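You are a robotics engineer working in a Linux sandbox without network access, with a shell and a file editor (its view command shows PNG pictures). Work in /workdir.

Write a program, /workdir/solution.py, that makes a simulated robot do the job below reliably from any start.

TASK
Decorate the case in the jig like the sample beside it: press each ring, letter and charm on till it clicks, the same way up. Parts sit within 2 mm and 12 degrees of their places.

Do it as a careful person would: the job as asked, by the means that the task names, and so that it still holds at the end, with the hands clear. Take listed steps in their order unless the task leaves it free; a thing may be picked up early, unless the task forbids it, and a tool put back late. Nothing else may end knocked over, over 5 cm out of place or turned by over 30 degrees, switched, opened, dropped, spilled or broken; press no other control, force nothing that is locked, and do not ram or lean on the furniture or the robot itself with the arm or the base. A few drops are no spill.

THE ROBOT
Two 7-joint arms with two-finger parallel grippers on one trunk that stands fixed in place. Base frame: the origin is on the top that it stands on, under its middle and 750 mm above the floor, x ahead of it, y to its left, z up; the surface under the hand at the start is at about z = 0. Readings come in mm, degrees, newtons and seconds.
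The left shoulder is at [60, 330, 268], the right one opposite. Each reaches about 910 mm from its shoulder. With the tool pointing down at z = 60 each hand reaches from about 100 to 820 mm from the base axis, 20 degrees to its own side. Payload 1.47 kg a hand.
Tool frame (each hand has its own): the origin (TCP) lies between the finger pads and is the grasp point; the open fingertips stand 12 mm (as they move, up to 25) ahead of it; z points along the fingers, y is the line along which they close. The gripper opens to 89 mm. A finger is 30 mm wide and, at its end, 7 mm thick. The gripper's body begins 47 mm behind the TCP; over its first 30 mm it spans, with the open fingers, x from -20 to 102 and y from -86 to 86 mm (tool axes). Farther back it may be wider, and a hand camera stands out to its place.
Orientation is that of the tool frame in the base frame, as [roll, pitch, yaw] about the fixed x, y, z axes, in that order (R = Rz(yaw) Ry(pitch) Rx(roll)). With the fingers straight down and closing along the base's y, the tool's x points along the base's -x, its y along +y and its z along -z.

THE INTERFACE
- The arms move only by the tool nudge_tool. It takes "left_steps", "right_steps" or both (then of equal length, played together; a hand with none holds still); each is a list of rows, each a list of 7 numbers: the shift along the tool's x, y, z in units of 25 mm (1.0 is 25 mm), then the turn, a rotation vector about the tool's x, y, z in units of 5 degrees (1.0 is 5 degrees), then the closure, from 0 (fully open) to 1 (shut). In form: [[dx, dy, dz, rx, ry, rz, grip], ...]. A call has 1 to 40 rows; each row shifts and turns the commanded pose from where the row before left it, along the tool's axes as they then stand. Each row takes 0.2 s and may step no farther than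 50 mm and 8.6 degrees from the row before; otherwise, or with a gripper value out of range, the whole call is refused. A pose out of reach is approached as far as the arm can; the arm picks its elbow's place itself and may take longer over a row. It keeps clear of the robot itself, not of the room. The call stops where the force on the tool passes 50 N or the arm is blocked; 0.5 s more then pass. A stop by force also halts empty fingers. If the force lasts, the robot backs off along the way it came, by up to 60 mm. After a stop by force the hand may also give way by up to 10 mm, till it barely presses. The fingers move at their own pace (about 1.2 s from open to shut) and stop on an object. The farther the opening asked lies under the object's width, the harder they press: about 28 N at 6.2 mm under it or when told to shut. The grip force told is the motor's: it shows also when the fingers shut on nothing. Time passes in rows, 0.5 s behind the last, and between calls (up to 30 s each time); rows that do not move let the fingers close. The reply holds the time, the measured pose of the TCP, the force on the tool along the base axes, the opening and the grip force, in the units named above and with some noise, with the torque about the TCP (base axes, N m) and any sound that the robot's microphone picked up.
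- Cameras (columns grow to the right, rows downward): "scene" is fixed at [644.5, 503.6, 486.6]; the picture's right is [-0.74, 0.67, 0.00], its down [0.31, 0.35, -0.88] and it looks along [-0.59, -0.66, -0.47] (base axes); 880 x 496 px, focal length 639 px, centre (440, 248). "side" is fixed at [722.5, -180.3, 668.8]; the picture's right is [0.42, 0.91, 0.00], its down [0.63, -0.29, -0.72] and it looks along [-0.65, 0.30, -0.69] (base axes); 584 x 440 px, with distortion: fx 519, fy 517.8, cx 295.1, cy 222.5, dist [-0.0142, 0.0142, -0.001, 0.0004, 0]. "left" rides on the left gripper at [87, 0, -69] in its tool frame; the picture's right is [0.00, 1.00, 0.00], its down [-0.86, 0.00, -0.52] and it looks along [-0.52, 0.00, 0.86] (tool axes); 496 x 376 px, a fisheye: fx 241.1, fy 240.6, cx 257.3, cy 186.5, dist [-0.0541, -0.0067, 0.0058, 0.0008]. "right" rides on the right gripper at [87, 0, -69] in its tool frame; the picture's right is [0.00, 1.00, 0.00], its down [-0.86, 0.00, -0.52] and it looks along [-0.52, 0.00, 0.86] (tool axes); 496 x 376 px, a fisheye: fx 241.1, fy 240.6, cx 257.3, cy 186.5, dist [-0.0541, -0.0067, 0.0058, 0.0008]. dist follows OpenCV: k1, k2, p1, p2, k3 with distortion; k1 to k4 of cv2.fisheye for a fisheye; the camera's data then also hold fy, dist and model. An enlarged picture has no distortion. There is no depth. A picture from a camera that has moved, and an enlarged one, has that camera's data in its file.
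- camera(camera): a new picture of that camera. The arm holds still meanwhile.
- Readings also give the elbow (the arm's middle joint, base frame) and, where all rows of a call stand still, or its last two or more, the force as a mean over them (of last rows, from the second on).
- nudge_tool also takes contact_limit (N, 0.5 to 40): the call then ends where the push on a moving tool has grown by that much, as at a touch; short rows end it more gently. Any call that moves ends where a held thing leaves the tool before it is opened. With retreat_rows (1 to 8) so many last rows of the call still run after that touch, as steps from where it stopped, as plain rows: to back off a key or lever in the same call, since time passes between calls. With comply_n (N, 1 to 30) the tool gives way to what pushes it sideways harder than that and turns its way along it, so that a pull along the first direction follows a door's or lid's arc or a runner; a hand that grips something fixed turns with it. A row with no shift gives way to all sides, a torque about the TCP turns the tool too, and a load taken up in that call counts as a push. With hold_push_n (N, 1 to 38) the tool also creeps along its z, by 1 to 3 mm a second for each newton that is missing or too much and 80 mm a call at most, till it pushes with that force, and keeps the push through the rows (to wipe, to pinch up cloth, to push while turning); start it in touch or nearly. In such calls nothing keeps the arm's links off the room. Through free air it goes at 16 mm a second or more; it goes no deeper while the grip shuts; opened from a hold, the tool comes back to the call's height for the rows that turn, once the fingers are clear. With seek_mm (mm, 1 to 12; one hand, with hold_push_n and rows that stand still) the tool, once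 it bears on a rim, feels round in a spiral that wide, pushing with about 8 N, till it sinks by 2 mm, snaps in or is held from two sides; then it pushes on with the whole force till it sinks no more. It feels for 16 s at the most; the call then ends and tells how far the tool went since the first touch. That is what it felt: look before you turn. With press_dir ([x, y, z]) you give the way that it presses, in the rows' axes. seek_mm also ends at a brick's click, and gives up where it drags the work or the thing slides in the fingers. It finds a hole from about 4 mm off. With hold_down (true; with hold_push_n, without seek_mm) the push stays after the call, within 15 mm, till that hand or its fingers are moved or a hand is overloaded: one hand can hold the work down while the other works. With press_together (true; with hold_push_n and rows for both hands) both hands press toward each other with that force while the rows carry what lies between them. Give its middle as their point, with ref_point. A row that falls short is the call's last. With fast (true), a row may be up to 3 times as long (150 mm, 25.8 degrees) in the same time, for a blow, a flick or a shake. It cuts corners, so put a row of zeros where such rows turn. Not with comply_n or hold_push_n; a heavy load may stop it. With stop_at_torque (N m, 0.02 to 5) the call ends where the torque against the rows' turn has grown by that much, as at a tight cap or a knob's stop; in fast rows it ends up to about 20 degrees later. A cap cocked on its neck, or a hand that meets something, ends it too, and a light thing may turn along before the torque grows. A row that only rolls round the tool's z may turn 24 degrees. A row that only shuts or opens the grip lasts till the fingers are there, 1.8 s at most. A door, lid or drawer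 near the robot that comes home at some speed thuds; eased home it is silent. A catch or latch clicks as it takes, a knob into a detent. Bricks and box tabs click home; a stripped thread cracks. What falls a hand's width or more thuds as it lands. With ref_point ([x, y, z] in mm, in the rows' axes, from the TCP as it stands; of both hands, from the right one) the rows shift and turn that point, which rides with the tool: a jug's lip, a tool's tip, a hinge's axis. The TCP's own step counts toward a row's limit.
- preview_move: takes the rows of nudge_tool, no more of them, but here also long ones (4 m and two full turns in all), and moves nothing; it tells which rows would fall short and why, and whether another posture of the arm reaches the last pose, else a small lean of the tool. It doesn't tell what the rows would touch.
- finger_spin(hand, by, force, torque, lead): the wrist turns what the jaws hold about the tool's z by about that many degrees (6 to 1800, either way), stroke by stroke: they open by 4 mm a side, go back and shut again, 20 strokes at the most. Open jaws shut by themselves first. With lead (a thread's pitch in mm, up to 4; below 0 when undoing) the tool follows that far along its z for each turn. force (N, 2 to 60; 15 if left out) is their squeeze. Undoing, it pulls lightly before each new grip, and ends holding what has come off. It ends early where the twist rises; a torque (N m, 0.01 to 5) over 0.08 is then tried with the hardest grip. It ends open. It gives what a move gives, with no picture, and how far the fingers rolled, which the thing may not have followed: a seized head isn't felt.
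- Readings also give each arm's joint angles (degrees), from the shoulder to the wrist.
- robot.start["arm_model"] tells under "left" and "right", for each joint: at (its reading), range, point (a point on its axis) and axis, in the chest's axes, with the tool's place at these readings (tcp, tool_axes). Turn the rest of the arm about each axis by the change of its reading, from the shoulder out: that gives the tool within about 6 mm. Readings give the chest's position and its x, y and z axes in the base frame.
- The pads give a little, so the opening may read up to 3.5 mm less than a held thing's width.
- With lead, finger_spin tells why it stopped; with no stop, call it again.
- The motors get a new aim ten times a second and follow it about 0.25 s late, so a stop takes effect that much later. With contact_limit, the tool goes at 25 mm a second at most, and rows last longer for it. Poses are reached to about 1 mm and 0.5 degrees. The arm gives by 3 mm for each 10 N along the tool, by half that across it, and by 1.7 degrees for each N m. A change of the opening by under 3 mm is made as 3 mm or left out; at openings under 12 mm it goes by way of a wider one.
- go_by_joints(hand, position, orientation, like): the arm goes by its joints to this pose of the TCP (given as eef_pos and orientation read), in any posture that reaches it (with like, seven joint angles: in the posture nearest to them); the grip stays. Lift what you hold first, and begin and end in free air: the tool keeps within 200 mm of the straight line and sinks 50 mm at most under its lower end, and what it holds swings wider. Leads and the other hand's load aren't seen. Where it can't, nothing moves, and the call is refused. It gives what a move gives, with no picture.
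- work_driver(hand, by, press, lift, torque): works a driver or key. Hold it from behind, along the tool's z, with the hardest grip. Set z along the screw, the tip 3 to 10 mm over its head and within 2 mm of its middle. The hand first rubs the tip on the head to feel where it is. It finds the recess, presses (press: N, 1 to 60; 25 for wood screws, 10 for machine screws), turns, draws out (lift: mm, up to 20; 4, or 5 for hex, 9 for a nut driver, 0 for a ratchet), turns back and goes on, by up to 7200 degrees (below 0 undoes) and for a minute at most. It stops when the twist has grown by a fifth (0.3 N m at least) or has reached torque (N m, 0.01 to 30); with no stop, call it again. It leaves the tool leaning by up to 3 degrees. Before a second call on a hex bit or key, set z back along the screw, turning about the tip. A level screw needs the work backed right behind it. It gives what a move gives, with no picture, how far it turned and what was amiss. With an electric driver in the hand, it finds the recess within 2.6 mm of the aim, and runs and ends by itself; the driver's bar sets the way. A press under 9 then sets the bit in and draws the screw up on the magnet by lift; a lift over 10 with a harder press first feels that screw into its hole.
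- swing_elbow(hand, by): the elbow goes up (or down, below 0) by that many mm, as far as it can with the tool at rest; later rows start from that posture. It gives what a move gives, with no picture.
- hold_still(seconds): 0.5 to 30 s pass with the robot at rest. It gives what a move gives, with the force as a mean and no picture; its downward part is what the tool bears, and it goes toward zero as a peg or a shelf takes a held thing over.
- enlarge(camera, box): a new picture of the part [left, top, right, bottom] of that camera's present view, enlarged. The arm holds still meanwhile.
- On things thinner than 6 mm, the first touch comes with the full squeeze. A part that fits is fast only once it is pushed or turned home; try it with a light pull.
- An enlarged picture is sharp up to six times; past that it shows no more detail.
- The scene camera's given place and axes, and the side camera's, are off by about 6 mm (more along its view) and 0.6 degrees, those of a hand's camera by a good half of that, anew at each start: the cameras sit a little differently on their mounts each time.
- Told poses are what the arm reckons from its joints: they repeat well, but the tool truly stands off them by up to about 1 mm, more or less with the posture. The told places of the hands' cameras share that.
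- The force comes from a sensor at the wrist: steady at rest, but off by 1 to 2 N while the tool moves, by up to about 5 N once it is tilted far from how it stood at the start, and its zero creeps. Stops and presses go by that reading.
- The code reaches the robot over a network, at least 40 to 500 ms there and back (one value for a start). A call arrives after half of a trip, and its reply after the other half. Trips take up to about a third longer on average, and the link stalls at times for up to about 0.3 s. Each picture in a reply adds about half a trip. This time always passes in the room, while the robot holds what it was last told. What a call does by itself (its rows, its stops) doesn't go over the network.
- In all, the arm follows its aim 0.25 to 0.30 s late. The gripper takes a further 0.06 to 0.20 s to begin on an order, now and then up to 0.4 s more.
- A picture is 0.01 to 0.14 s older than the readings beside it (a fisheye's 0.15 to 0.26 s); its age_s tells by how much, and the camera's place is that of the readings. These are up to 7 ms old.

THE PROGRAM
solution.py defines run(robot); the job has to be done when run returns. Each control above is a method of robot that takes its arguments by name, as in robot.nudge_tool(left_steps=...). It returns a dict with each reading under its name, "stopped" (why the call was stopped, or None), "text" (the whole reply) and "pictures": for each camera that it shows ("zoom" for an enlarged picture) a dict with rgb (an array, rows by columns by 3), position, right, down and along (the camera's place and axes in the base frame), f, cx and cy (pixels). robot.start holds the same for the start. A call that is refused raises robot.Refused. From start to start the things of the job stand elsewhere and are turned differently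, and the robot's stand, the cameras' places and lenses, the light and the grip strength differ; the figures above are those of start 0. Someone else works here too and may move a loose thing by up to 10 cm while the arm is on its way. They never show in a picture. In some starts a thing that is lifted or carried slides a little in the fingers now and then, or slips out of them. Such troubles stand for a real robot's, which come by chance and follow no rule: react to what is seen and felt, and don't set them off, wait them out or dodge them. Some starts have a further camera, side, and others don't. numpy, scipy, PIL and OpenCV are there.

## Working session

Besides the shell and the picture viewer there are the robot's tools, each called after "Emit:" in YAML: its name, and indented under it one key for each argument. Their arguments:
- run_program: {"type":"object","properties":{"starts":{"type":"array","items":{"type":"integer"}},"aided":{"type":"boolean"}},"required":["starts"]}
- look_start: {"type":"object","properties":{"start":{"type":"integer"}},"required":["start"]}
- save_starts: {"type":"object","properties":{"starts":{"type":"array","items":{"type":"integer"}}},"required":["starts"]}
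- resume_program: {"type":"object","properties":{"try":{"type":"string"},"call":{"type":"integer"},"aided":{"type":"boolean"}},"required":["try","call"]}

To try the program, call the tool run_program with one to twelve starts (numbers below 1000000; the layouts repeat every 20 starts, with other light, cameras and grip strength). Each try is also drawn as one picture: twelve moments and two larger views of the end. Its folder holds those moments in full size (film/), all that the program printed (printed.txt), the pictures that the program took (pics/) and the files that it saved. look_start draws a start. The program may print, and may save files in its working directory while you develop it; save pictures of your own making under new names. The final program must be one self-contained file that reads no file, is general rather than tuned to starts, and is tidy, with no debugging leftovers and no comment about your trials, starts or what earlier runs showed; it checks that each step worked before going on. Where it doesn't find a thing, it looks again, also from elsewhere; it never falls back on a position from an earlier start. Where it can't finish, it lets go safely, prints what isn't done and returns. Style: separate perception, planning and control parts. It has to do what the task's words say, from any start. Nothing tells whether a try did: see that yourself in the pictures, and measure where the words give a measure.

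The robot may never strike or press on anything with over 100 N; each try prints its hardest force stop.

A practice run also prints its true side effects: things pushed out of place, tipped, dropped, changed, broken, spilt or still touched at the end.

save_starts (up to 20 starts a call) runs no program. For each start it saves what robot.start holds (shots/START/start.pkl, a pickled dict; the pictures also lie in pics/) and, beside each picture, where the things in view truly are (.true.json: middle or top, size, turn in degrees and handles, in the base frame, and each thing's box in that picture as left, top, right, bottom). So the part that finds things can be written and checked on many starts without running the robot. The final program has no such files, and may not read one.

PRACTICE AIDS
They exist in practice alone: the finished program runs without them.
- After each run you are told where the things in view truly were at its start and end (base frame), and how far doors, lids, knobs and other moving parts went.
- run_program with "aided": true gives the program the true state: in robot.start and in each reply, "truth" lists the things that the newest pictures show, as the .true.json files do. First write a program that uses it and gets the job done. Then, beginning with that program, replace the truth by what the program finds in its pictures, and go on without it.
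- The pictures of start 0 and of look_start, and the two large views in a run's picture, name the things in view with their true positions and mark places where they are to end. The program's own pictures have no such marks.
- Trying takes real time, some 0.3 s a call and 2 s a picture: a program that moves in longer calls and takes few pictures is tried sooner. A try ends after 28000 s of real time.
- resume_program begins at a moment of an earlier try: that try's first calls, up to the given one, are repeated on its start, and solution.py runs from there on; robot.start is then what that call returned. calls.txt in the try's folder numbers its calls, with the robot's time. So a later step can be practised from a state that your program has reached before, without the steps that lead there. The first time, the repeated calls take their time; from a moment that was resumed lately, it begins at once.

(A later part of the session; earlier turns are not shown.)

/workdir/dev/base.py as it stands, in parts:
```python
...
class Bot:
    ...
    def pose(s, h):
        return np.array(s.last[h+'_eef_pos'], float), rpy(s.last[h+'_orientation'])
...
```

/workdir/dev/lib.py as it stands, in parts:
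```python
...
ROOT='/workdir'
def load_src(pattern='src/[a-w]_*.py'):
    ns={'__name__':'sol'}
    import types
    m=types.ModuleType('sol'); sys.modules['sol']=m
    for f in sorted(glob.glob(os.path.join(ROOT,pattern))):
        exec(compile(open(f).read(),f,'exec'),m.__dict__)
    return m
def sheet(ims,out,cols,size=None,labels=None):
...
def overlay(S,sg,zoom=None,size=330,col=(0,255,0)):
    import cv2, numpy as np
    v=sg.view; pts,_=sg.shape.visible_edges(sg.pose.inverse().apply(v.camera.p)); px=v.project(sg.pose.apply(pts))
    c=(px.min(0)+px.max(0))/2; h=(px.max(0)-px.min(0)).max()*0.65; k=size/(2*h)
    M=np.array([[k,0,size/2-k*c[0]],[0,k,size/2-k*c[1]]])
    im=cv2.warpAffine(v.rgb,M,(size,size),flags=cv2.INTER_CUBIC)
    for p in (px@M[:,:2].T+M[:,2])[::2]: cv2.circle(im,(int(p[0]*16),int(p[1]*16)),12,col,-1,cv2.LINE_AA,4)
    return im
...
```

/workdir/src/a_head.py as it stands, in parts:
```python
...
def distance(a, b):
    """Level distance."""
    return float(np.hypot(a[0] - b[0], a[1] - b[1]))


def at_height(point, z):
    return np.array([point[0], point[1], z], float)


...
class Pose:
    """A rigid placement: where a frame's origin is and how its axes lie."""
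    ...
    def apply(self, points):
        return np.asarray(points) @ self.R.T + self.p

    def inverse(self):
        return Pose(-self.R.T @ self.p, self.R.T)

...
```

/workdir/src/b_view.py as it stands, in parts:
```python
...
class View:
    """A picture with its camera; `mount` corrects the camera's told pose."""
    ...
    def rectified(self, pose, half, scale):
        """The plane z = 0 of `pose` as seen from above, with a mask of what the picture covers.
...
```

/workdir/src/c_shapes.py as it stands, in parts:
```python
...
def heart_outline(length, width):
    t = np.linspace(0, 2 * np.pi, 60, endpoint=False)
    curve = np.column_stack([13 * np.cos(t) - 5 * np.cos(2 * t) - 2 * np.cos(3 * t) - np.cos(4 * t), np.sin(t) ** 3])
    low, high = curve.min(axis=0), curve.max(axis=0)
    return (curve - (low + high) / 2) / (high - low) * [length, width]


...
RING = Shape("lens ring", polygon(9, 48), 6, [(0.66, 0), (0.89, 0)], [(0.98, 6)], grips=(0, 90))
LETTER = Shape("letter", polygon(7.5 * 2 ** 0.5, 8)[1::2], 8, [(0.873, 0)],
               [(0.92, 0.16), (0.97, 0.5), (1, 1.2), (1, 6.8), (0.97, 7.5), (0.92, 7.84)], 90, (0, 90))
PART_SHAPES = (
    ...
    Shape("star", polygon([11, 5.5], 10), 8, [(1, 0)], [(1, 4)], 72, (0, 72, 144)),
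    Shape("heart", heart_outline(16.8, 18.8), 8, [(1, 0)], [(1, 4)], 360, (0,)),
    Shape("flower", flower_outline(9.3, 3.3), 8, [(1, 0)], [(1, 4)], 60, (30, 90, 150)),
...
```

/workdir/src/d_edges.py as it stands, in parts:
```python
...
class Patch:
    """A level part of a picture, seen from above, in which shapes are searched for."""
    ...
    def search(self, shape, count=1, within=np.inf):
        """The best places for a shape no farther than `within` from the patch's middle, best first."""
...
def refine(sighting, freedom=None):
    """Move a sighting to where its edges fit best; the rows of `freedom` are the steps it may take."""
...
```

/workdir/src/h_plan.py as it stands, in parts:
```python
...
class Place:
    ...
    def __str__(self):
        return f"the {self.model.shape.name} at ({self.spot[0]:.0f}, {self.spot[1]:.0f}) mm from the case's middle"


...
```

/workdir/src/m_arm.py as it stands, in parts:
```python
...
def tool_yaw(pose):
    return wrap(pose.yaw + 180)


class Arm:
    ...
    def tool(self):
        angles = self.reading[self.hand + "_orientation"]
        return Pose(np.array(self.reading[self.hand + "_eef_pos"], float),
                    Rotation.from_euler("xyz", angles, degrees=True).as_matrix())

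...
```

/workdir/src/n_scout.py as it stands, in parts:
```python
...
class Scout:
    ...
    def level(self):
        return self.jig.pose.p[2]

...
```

View /workdir/runs/013_start0/film.png

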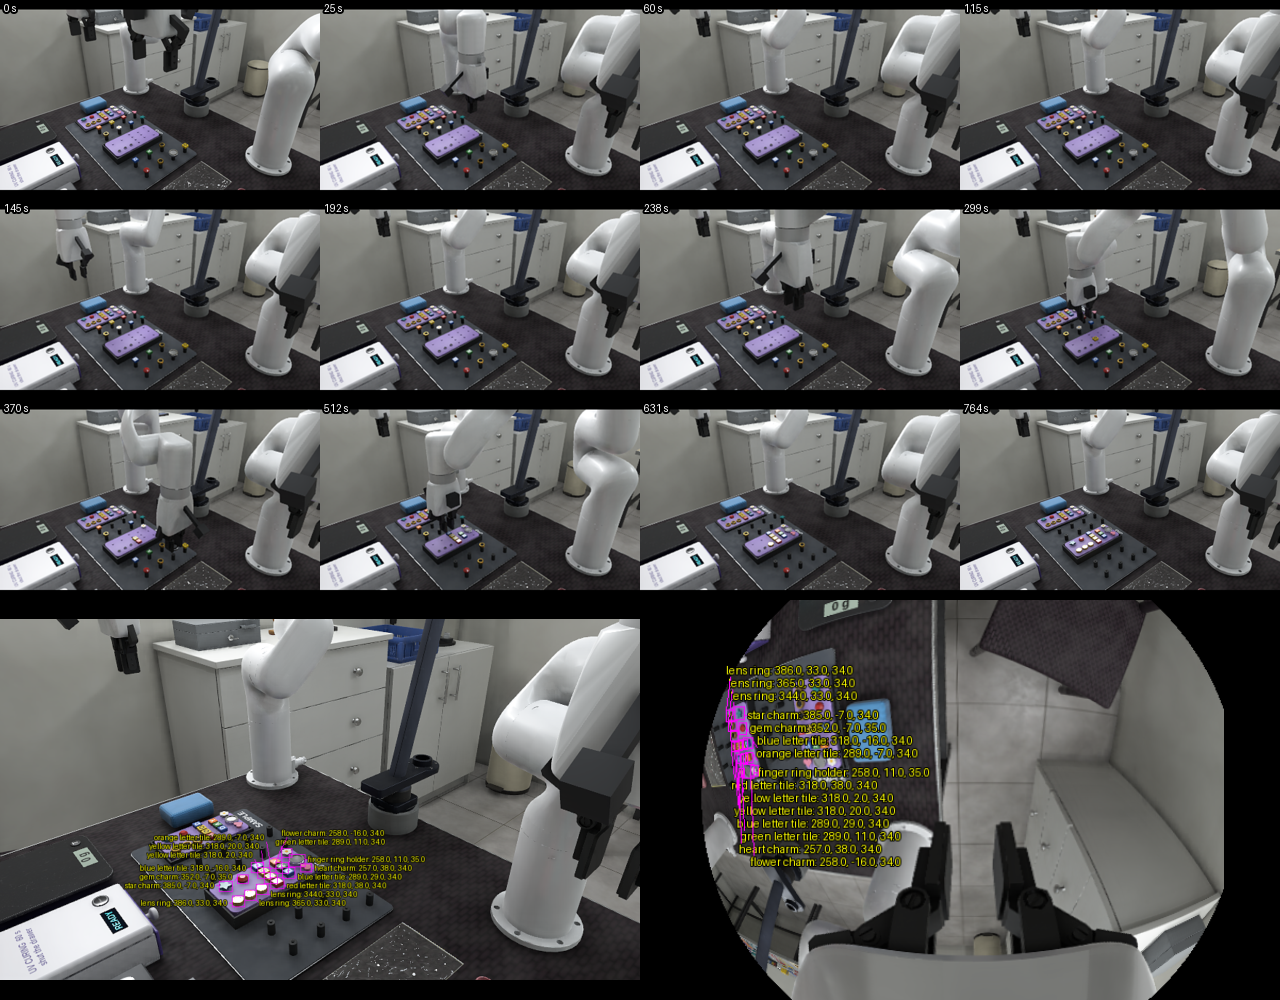

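```bash
cd /workdir && sed -e 's/ rot \[[^]]*\]//' -e "s/ mm from the case's middle//" -e 's/  */ /g' runs/013_start0/printed.txt | head -112 | cut -c1-260
```

```text
mount 12 (array([-2.51, 0.14, -2.31]), array([-0.26, 0.18, -0.21]), 15, np.float64(30.2), np.float64(0.25))
calibrated right 29.6 t 55.6
mount 12 (array([0.26, 0.64, 2.87]), array([-0.26, 0.43, -0.06]), 15, np.float64(30.3), np.float64(0.14))
calibrated left 30.0 t 109.9
inspect right [ 315. -187. 33.] t 126.5 view 55 0
sample [ 316.12 -198.71 22.52] 0.1 jig [316.5 8. 29.6] 0.0 
 lens ring [67.47 25.92] 0.0 [ 0.03 0.16 -1.03] 25
 lens ring [25.56 25.78] 0.0 [ 0.18 -0.01 -1.87] 30
 lens ring [46.54 25.86] 0.0 [ 0.38 -0.08 -2.01] 26
 ring holder [-60.48 3.71] 0.0 [-0.26 -0.1 0.65] 2
 letter [-0.61 30.56] 0.3 [0.25 0.32 0.54] 85
 letter [-29.45 21.67] 0.1 [0.06 0.21 0.36] 56
 letter [-29.29 3.76] 0.3 [-0.22 0.24 0.85] 45
 letter [-0.4 12.71] 0.2 [-0.15 -0.05 1.99] 103
 letter [ -0.37 -23.32] 0.3 [-0.05 -0.09 -0.84] 57
 heart [-60.56 30.65] 0.1 [-0.95 0.03 -0.37] 54
 letter [-0.43 -5.33] 0.1 [-0.13 0.28 2.26] 97
 gem [ 33.43 -14.31] 0.1 [ 0.45 -0.25 -0.14] 108
 flower [-60.38 -23.11] 0.1 [-0.42 -0.53 -0.17] 23
 star [ 64.97 -14.04] 0.1 [ 1.12 -0.42 -0.85] 74
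 letter [-29.23 -14.36] 0.1 [-0.3 0.3 0.62] 113
inspect left [242. -97. 30.] t 177.6 view 64 ['heart[ 219.8 -116.7 32. ]', 'letter[ 270.6 -116.5 33.1]', 'star[220.4 -68.6 32.2]', 'letter[270.7 -68.4 32. ]']
inspect right [242. 113. 30.] t 203.1 view 71 ['lens ring[270. 94.7 30.7]', 'ring holder[270.2 144.8 32.1]', 'letter[219.9 144.8 32.9]']
inspect right [362. -97. 30.] t 220.8 view 80 ['lens ring[369.6 -68.8 31.8]', 'letter[ 319.9 -116.7 34.6]', 'letter[ 369.7 -116.5 34.4]', 'flower[319.7 -68.8 33.7]']
inspect left [362. 113. 30.] t 245.0 view 89 ['lens ring[320.5 145.1 31. ]', 'letter[320.8 95. 33.4]', 'letter[370.6 95.4 32.3]', 'gem[370.4 145.3 33. ]']
gather 15 [1.0, 0.97, 0.98, 0.98, 0.99, 0.98, 0.99]
PICK the letter at (-0, 13) left yaw 90 dir 90 off 0 part [ 320.78 -116.31 32.97] -89.7 view 92
 t270 err [ 0.12 -0.09 0.53] F [-0.3, 0.1, 0.3] w 14.7 held [-0.02 0.12 18.84] seen-held [-2.31 -0.24 3.03] tilt -0.6 0.96
 hover moved [ 3.09 0.54 -5.06] tilt -7.6 0.74 stud(tool xy) [-0.56 0.7 ] 0.51 seat [317.22 21.88 38. ] view 93
 touch t279 err [ 0.15 -0.07 1.46] F [-0.5, 0.4, 0.2] w 14.7 1.46
 press t281 err [ 0.15 -0.37 1.06] F [-0.3, 0.2, 0.0] w 14.7 16
 press t283 err [-0.35 -0.37 -0.24] F [-1.0, 0.9, 1.6] w 14.7 SNAP 24
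PICK the letter at (-1, 31) left yaw 90 dir 0 off 7 part [ 270.56 -116.29 33. ] 0.2 view 97
 t300 err [-0.13 -0.21 0.3 ] F [-0.2, 0.3, -0.1] w 14.7 held [ 6.8 -0.09 18.7 ] seen-held [-2.18 0.06 2.91] tilt 0.2 0.94
 hover moved [ 0.37 0.07 -0.18] tilt -0.0 0.93 stud(tool xy) [0.89 0.43] 0.43 seat [317.39 39.99 38. ] view 98
 touch t308 err [-0.01 -0.19 0.8 ] F [-0.5, 0.4, 0.5] w 14.7 0.8
 press t310 err [ 0.09 -0.49 0.8 ] F [-0.5, 0.7, 0.9] w 14.7 16
 press t312 err [-0.01 -0.59 0.7 ] F [-1.0, 1.1, 2.8] w 14.7 24
 press t315 err [-0.21 -0.99 -1.1 ] F [-1.1, 1.2, 2.5] w 14.7 SNAP 32
PICK the flower at (-60, -23) left yaw 120 dir 30 off 0 part [320.69 -68.63 32.86] 0.2 view 102
 t330 err [ 0.01 -0.47 0.24] F [-0.3, -0.1, -0.1] w 16.6 held [-0.33 -0.2 18.44] seen-held [ 0.28 0.35 -0.33] tilt -0.7 0.55
 hover moved [0.25 0.01 0.09] tilt -0.4 0.45 stud(tool xy) [2.09 0.25] 0.5 seat [257.35 -14.61 38. ] view 103
 touch t338 err [ 0.06 -0.08 0.56] F [-0.3, 0.4, 0.6] w 16.6 0.56
 press t340 err [ 0.06 -0.58 0.66] F [-0.3, 0.7, 1.7] w 16.6 16
 press t342 err [-0.04 -0.38 -0.74] F [-0.5, 0.6, 1.0] w 16.6 SNAP 24
PICK the ring holder at (-60, 4) right yaw -90 dir 0 off 0 part [270.23 144.49 33.57] -0.1 view 107
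 t368 err [-0.23 0.21 1.03] F [-0.1, 0.3, 0.6] w 26.9 held [-0.08 0.23 19.23] seen-held [-0.45 -0.49 0.95] tilt 0.7 0.74
 hover moved [-1.39 0.25 1.74] tilt -0.2 0.57 stud(tool xy) [-4.1 0.88] 0.46 seat [256.1 11.51 37.6 ] view 108
 touch t376 err [-0.76 0.11 2.27] F [-0.1, 0.3, 0.4] w 26.9 2.27
 press t377 err [0.04 1.01 2.27] F [-0.3, -0.3, 2.1] w 26.9 16
 press t380 err [0.04 0.41 0.97] F [-0.1, 0.6, 1.7] w 26.9 SNAP 24
PICK the letter at (-29, 4) left yaw -180 dir 90 off 0 part [320.8 95.45 33.47] 0.4 view 112
 t403 err [-0.5 0.05 -0.27] F [-0.1, -0.1, -0.3] w 14.7 held [ 0.56 -0.01 18.03] seen-held [ 1.16 0.26 -1.09] tilt -1.8 0.7
 hover moved [-0.31 0.03 -0.03] tilt -0.6 0.71 stud(tool xy) [-0.01 0.17] 0.54 seat [287.28 12.48 38. ] view 113
 touch t411 err [0.48 0.37 1.27] F [-0.3, -0.1, 0.3] w 14.7 1.27
 press t413 err [0.08 0.47 1.27] F [0.2, -0.3, 1.1] w 14.7 16
 press t415 err [ 0.28 -0.43 0.07] F [0.1, 0.4, -0.2] w 14.7 SNAP 24
PICK the letter at (-29, 22) left yaw 90 dir 0 off 7 part [271.1 -68.6 33.02] 0.2 view 117
 t431 err [0.33 0.1 0.38] F [-0.2, 0.1, -0.2] w 14.7 held [ 7.09 0.36 18.84] seen-held [-2.75 -0.14 2.87] tilt -0.1 0.95
 hover moved [ 0.07 -0.45 0.08] tilt -0.9 0.93 stud(tool xy) [0.23 0.15] 0.66 seat [287.57 30.81 38. ] view 118
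 touch t439 err [ 0.12 -0.11 0.86] F [-0.1, 0.0, 0.5] w 14.7 0.86
 press t441 err [ 0.32 -0.41 -0.14] F [-0.1, 0.0, -0.6] w 14.7 SNAP 16
PICK the letter at (-0, -5) right yaw -90 dir 0 off -7 part [220.33 144.17 33.15] 0.1 view 122
 t463 err [ 0.26 -0.27 0.55] F [-0.1, 0.3, 0.1] w 14.7 held [ 7.17 -0.22 18.95] seen-held [-1.4 0.26 1.93] tilt -0.4 0.89
 hover moved [-0.78 -0.31 1.3 ] tilt 0.2 0.88 stud(tool xy) [0.01 0.47] 0.7 seat [315.87 3.13 37.6 ] view 123
 touch t472 err [ 0.56 -0.37 1.65] F [-0.2, 0.4, 0.7] w 14.7 1.65
 press t474 err [ 0.76 -0.07 0.65] F [0.2, 0.6, -0.5] w 14.7 SNAP 16
PICK the letter at (-0, -23) left yaw 90 dir 0 off -7 part [370.58 95.3 33.06] 0.2 view 127
 t496 err [-0. -0.1 0.14] F [-0.3, 0.1, -0.2] w 14.7 held [-7.03 0.01 18.47] seen-held [-3.07 0.15 3.06] tilt 0.2 0.96
 hover moved [-0.07 -0.03 -0.25] tilt 1.1 0.93 stud(tool xy) [1.89 0. ] 0.32 seat [317.46 -13.76 38. ] view 128
 touch t504 err [-0.05 -0.11 1.03] F [-0.3, 0.0, 0.7] w 14.7 1.03
 press t506 err [ 0.05 -0.61 0.93] F [-1.0, 0.9, 2.5] w 14.7 16
 press t509 err [-0.35 -0.61 -0.27] F [-1.1, 0.4, 1.9] w 14.7 SNAP 24
PICK the letter at (-29, -14) right yaw -90 dir 0 off -7 part [ 370.06 -116.89 33.95] 0.1 view 132
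 t532 err [-0.17 0.29 0.45] F [-0.1, 0.4, 0.6] w 14.7 held [ 6.71 0.18 18.85] seen-held [-3.09 -0.1 4.25] tilt 0.1 0.94
 hover moved [-0.17 -0.08 0.19] tilt -0.1 0.9 stud(tool xy) [-0.42 0.58] 0.74 seat [287.36 -5.93 37.6 ] view 133
 touch t541 err [-0.14 0.14 2.45] F [-0.2, 0.1, 1.6] w 14.7 2.45
 touch t545 err [0.66 0.04 2.35] F [-0.3, 0.5, 0.7] w 14.7 2.35
 press t546 err [0.96 0.84 2.25] F [-0.6, 0.1, 2.0] w 14.7 16
 press t549 err [0.66 0.44 1.15] F [-0.4, -0.1, 2.1] w 14.7 SNAP 24
PICK the heart at (-61, 31) left yaw 90 dir 0 off 3.5 part [ 220.46 -116.51 32.79] 0.2 view 137
 t571 err [0.65 0.21 0.21] F [0.0, 0.0, -0.1] w 16.3 held [ 3.71 0.74 18.5 ] seen-held [-0.07 -0.63 0.1 ] tilt -0.5 0.69
 hover moved [-0.65 -0.09 0.27] tilt -0.3 0.67 stud(tool xy) [0.41 0.25] 0.55 seat [257.49 39.93 38. ] view 138
 touch t579 err [-0.31 -0.54 2.2 ] F [-2.0, 0.3, -0.6] w 16.3 2.2
 press t581 err [-0.31 -0.44 1.1 ] F [-1.7, 0.0, 0.6] w 16.3 16
 press t583 err [-0.31 -0.14 1. ] F [-3.2, 0.4, 3.2] w 16.3 24
 press t586 err [-0.11 -1.74 -0.8 ] F [-4.3, 0.3, 4.8] w 16.6 32
 toptouch t595 err [ 0.81 -0.23 1.2 ] F [0.1, -0.1, 0.4] w 0.0 0
 toppress t597 err [ 1.11 -0.53 -0.3 ] F [-0.6, 1.2, 2.9] w 0.0 SNAP 24
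PICK the lens ring at (26, 26) left yaw 180 dir 90 off -3.5 part [320.73 145.26 31.85] -0.1 view 142
 t611 err [ 0.37 -0.35 -0.65] F [-0.2, 0.0, -0.1] w 17.6 held [-3.9 -0.39 19.65] seen-held [-0.17 0.42 0.81] tilt 0.2 0.96
 hover moved [0.21 0.1 0.05] tilt 0.1 0.93 stud(tool xy) [0.09 0.59] 0.78 seat [343. 34.06 36. ] view 143
 touch t619 err [ 0.4 -0.48 2.05] F [-0.2, -0.1, 0.4] w 17.6 2.05
 press t621 err [ 0.4 -0.78 1.95] F [-0.4, 0.4, 1.9] w 17.6 16
 press t623 err [ 0.3 -0.48 0.75] F [-0.8, 0.6, 1.1] w 17.6 SNAP 24
PICK the lens ring at (47, 26) right yaw 180 dir 90 off -3.5 part [270.8 94.73 32.11] -0.1 view 147
 t646 err [-0.7 -0.22 0.19] F [-0.3, 0.4, 1.0] w 17.6 held [-2.81 -0.25 20.58] seen-held [-0.38 0.21 0.69] tilt 0.4 0.93
 hover moved [-0.15 -0.11 0.06] tilt 0.4 0.87 stud(tool xy) [ 0.01 -0.11] 0.91 seat [363.31 33.28 35.6 ] view 148
 touch t654 err [-0.11 0.48 2.52] F [-0.1, 0.1, 1.7] w 17.6 2.52
 touch t658 err [ 0.99 -0.22 2.32] F [-0.3, 0.6, 0.8] w 17.6 2.32
 press t660 err [1.39 0.48 2.42] F [-0.5, 0.4, 2.3] w 17.6 16
 press t662 err [0.69 1.18 1.32] F [-0.4, -0.8, 2.9] w 17.6 SNAP 24
PICK the lens ring at (67, 26) right yaw 180 dir 90 off -3.5 part [369.99 -69.22 31.32] -0.1 view 152
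 t676 err [-0.09 0.23 -0.62] F [0.0, 0.7, 0.8] w 17.6 held [-3.44 0.19 19.77] seen-held [ 0.17 -0.2 -0.06] tilt 0.4 0.96
 hover moved [-0.09 0.01 0.02] tilt 0.6 0.87 stud(tool xy) [-0.03 -0.11] 0.91 seat [384.27 34.25 35.6 ] view 153
 touch t685 err [0.18 0.26 1.53] F [-0.3, 0.1, 1.6] w 17.6 1.53
 press t687 err [0.08 0.16 0.23] F [-0.7, 0.1, 0.5] w 17.6 SNAP 16
PICK the star at (65, -14) left yaw 90 dir 0 off 0 part [220.82 -68.63 32.84] 0.2 view 157
 t709 err [ 0.23 -0.37 0.06] F [-0.2, -0.3, 0.0] w 19.5 held [-0.37 1.41 18.46] seen-held [ 2. -0.46 -2.27] tilt -0.2 0.71
 hover moved [-0.23 0.17 0.48] tilt -0.1 0.66 stud(tool xy) [ 2.13 -0.05] 0.54 seat [383.26 -5.01 38. ] view 158
 touch t718 err [ 0.49 -0.62 0.74] F [0.0, 0.0, 0.4] w 19.5 0.74
 press t720 err [ 0.49 -1.02 0.74] F [-0.3, 0.1, 1.4] w 19.5 16
```

```bash
cd /workdir && cat >> dev/lib.py <<'E'
def views(S,run):
    import cv2
    out=[]
    for d in pickle.load(open(f'{ROOT}/runs/{run}/views.pkl','rb')):
        pic=dict(d['pic']); pic['rgb']=cv2.imdecode(pic['rgb'],1)
        v=S.View(pic,S.Pose(*d['mount'])); v.tool=S.Pose(*d['tool']); v.point=d['point']; v.hand=d['hand']; v.mount=S.Pose(*d['mount']); out.append(v)
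    return out
def picks(S,run):
    import re, numpy as np
    out=[]
    for l in open(f'{ROOT}/runs/{run}/printed.txt'):
        m=re.match(r'PICK the (.*) at .* part \[(.*)\] (\S+) view (\d+)',l)
        if m: out.append(([s for s in S.PART_SHAPES if s.name==m[1]][0],np.array(m[2].split(),float),float(m[3]),int(m[4])))
    return out
E
cat > dev/t7.py <<'E'
import sys; sys.path.insert(0,'dev')
import lib,pickle,numpy as np,time,cv2,json
S=lib.load_src()
np.set_printoptions(precision=2,suppress=True,linewidth=170,floatmode='fixed',sign=' ')
run='013_start0'; V=lib.views(S,run); top={'left':30.0,'right':29.6}
ims=[];ims2=[]
for sh,p,yaw,i in lib.picks(S,run):
    t=np.array([round((p[0]-21)/50)*50+21,min((-117,-69,95,145),key=lambda y:abs(y-p[1])),top[V[i].hand]-4+sh.height])
    R=V[i].tool.R; o=''
    for k in (i-2,i-1,i):
        sg=S.refine(S.Patch(V[k],S.Pose.level(t,0),(22,22),4.0).search(sh,within=3)[0])
        o+=f" {(R.T@(sg.pose.p-t))[:2]} {sg.score:.2f}"
    print(f"{sh.name:12}{V[i].hand[0]} {S.tool_yaw(V[i].tool):5.0f} {S.tool_yaw(V[i-2].tool):5.0f} r{S.distance(t,[60,330 if V[i].hand=='left' else -330]):.0f}",o)
    ims.append(lib.overlay(S,sg,size=240))
    ims2.append(cv2.resize(V[i+1].rgb,(240,240),interpolation=cv2.INTER_AREA))
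lib.sheet(ims+[ims[0]*0]+ims2,'pics/s.png',8)
E
python3 dev/t7.py
```

```text
letter      l    90    90 r518  [-0.72  0.12] 0.91 [ 0.14  0.32] 0.89 [ 1.26 -0.31] 0.67
letter      l    90    90 r494  [-0.75  0.18] 0.90 [-0.11  0.64] 0.84 [ 1.01  0.21] 0.69
flower      l   120   120 r477  [-0.49  0.17] 0.93 [ 0.37  0.06] 0.84 [ 0.49  0.54] 0.51
ring holder r   -90   -90 r520  [-0.52 -1.08] 0.85 [-0.48 -0.47] 0.83 [-0.15 -1.29] 0.71
letter      l  -180  -180 r351  [-0.20 -0.53] 0.82 [ 0.23 -0.38] 0.79 [ 0.50 -0.23] 0.69
letter      l    90    90 r451  [-0.46 -0.23] 0.90 [ 0.26  0.26] 0.84 [ 0.71  0.33] 0.71
letter      r   -90   -90 r502  [-0.83 -0.66] 0.87 [-0.52 -0.70] 0.92 [-0.26 -0.45] 0.82
letter      l    90    90 r390  [-0.32  0.19] 0.89 [ 0.45  0.66] 0.90 [ 0.51  0.27] 0.69
letter      r   -90   -90 r377  [ 0.09 -0.73] 0.90 [-0.13 -0.89] 0.93 [ 0.23 -1.16] 0.82
heart       l    90    90 r475  [-0.50  0.23] 0.95 [ 0.37  0.93] 0.84 [ 0.54 -0.19] 0.62
lens ring   l  -180  -180 r320  [-0.27 -0.47] 0.95 [-0.15 -0.06] 0.98 [ 0.38  0.18] 0.94
lens ring   r   180  -180 r474  [-0.20  0.20] 0.96 [-0.59  0.35] 0.98 [-0.42  0.48] 0.93
lens ring   r   180   180 r406  [-1.01  0.35] 0.96 [-0.80  0.10] 0.97 [-0.60  0.01] 0.95
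star        l    90    90 r430  [-0.38  0.10] 0.92 [ 0.49  0.26] 0.84 [ 0.58 -0.20] 0.75
gem         l   165   165 r362  [-0.72  0.03] 0.88 [-0.34 -0.09] 0.79 [-0.19  0.07] 0.76
```

View /workdir/pics/s.png

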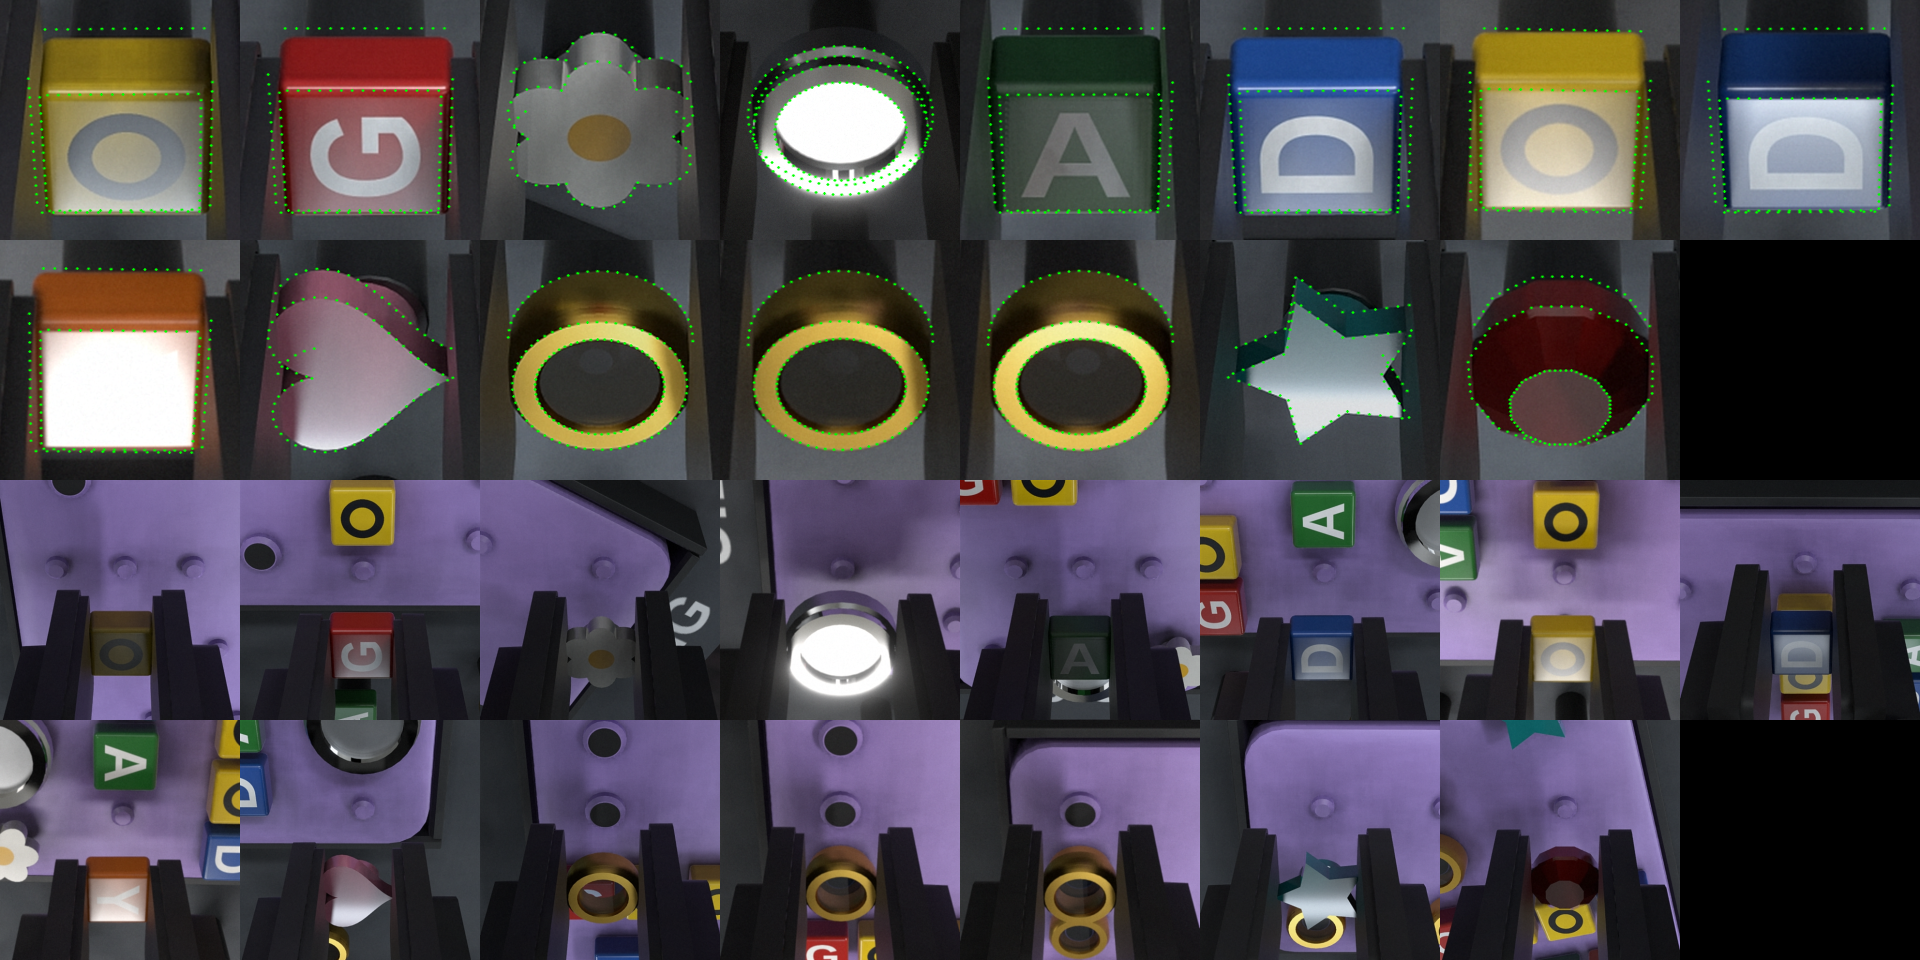

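```bash
cd /workdir && cat > dev/t2.py <<'E'
import sys; sys.path.insert(0,'dev')
import lib,pickle,numpy as np,time,cv2
S=lib.load_src()
run='013_start0'; V=lib.views(S,run); top={'left':30.0,'right':29.6}
ims=[];lab=[]
for n,(sh,p,yaw,i) in enumerate(lib.picks(S,run)):
    if n not in (7,8): continue
    t=np.array([*p[:2],top[V[i].hand]+4])
    for k in (i-2,i-1,i):
        view=V[k]
        sg=S.refine(S.Patch(view,S.Pose.level(t,0),(22,22),4.0).search(sh,within=3)[0])
        im,m=view.rectified(S.Pose.level(sg.pose.p,S.tool_yaw(view.tool)+180),(15,10),20)
        im=(255*(im/255.)**0.7).astype(np.uint8)
        for q in range(-15,16): cv2.line(im,(300+20*q,195),(300+20*q,205 if q%5 else 215),(0,255,0),1)
        for q in range(-10,11): cv2.line(im,(295,200+20*q),(305 if q%5 else 315,200+20*q),(0,255,0),1)
        ims.append(im); lab.append(f"{k} {sg.pose.inverse().apply(view.camera.p).round()}")
lib.sheet(ims,'pics/s.png',3,labels=lab)
E
python3 dev/t2.py
```

```text
(no output)
```

View /workdir/pics/s.png

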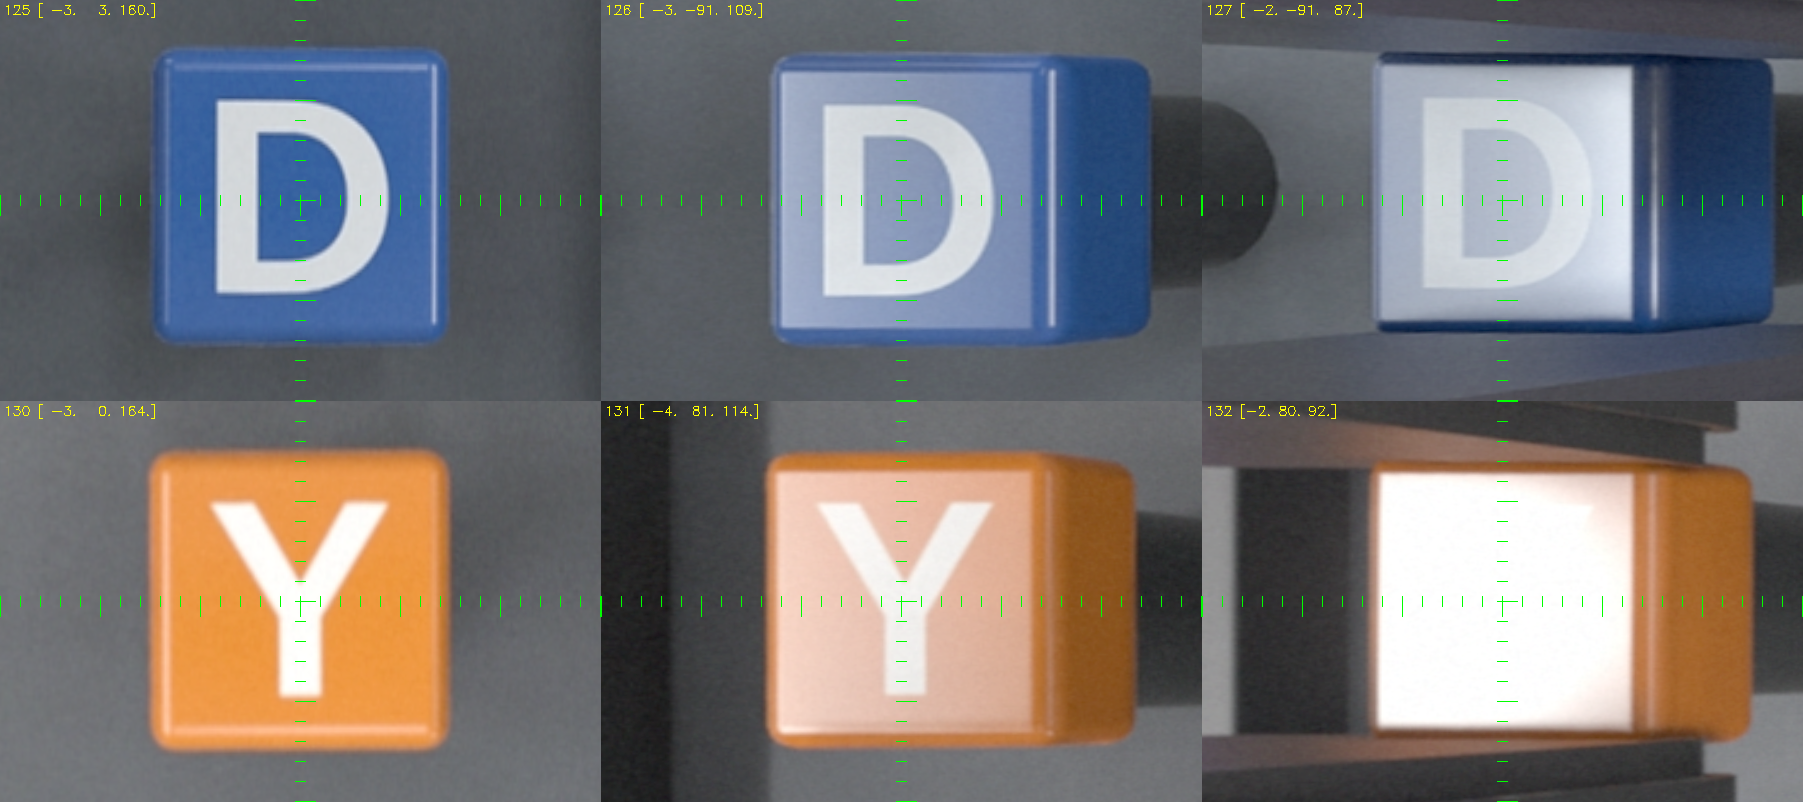

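```bash
cd /workdir && python3 - <<'E'
p='src/c_shapes.py'; s=open(p).read()
s=s.replace('''[(0.873, 0)],
               [(0.92, 0.16), (0.97, 0.5), (1, 1.2), (1, 6.8), (0.97, 7.5), (0.92, 7.84)], 90, (0, 90))''','''[(0.855, 0)],
               [(0.9, 0.2), (0.95, 0.55), (1, 1.5), (1, 6.5), (0.95, 7.5), (0.9, 7.8)], 90, (0, 90))''')
s=s.replace('heart_outline(16.8, 18.8)','heart_outline(16.8, 18.8) - [0.45, 0]')
open(p,'w').write(s)
E
cat > dev/t2.py <<'E'
import sys; sys.path.insert(0,'dev')
import lib,pickle,numpy as np,time,cv2,re
S=lib.load_src()
run='013_start0'; V=lib.views(S,run); top={'left':30.0,'right':29.6}
seats=[np.array(m.split(),float) for m in re.findall(r'seat \[(.*?)\]',open(f'runs/{run}/printed.txt').read())]
ims=[];lab=[]
for (sh,p,yaw,i),seat in zip(lib.picks(S,run),seats):
    view=V[i+1]; t=S.at_height(seat,top[view.hand]+3)
    im,m=view.rectified(S.Pose.level(t,S.tool_yaw(view.tool)+180),(7.5,7.5),25)
    g=cv2.GaussianBlur(im.astype(np.float32),(0,0),1.5).mean(2); lo,hi=np.percentile(g[80:300,80:340],[0.5,99.5])
    im=np.repeat(np.clip((g-lo)/(hi-lo)*215+20,0,255).astype(np.uint8)[...,None],3,2)
    for q in range(-7,8): cv2.circle(im,(188+25*q,188),1 if q else 3,(0,255,0),-1); cv2.circle(im,(188,188+25*q),1,(0,255,0),-1)
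    ims.append(im); lab.append(f"{view.hand} {S.tool_yaw(view.tool):.0f} {hi-lo:.0f}")
lib.sheet(ims,'pics/s.png',5,labels=lab)
E
python3 dev/t2.py
```

```text
(no output)
```

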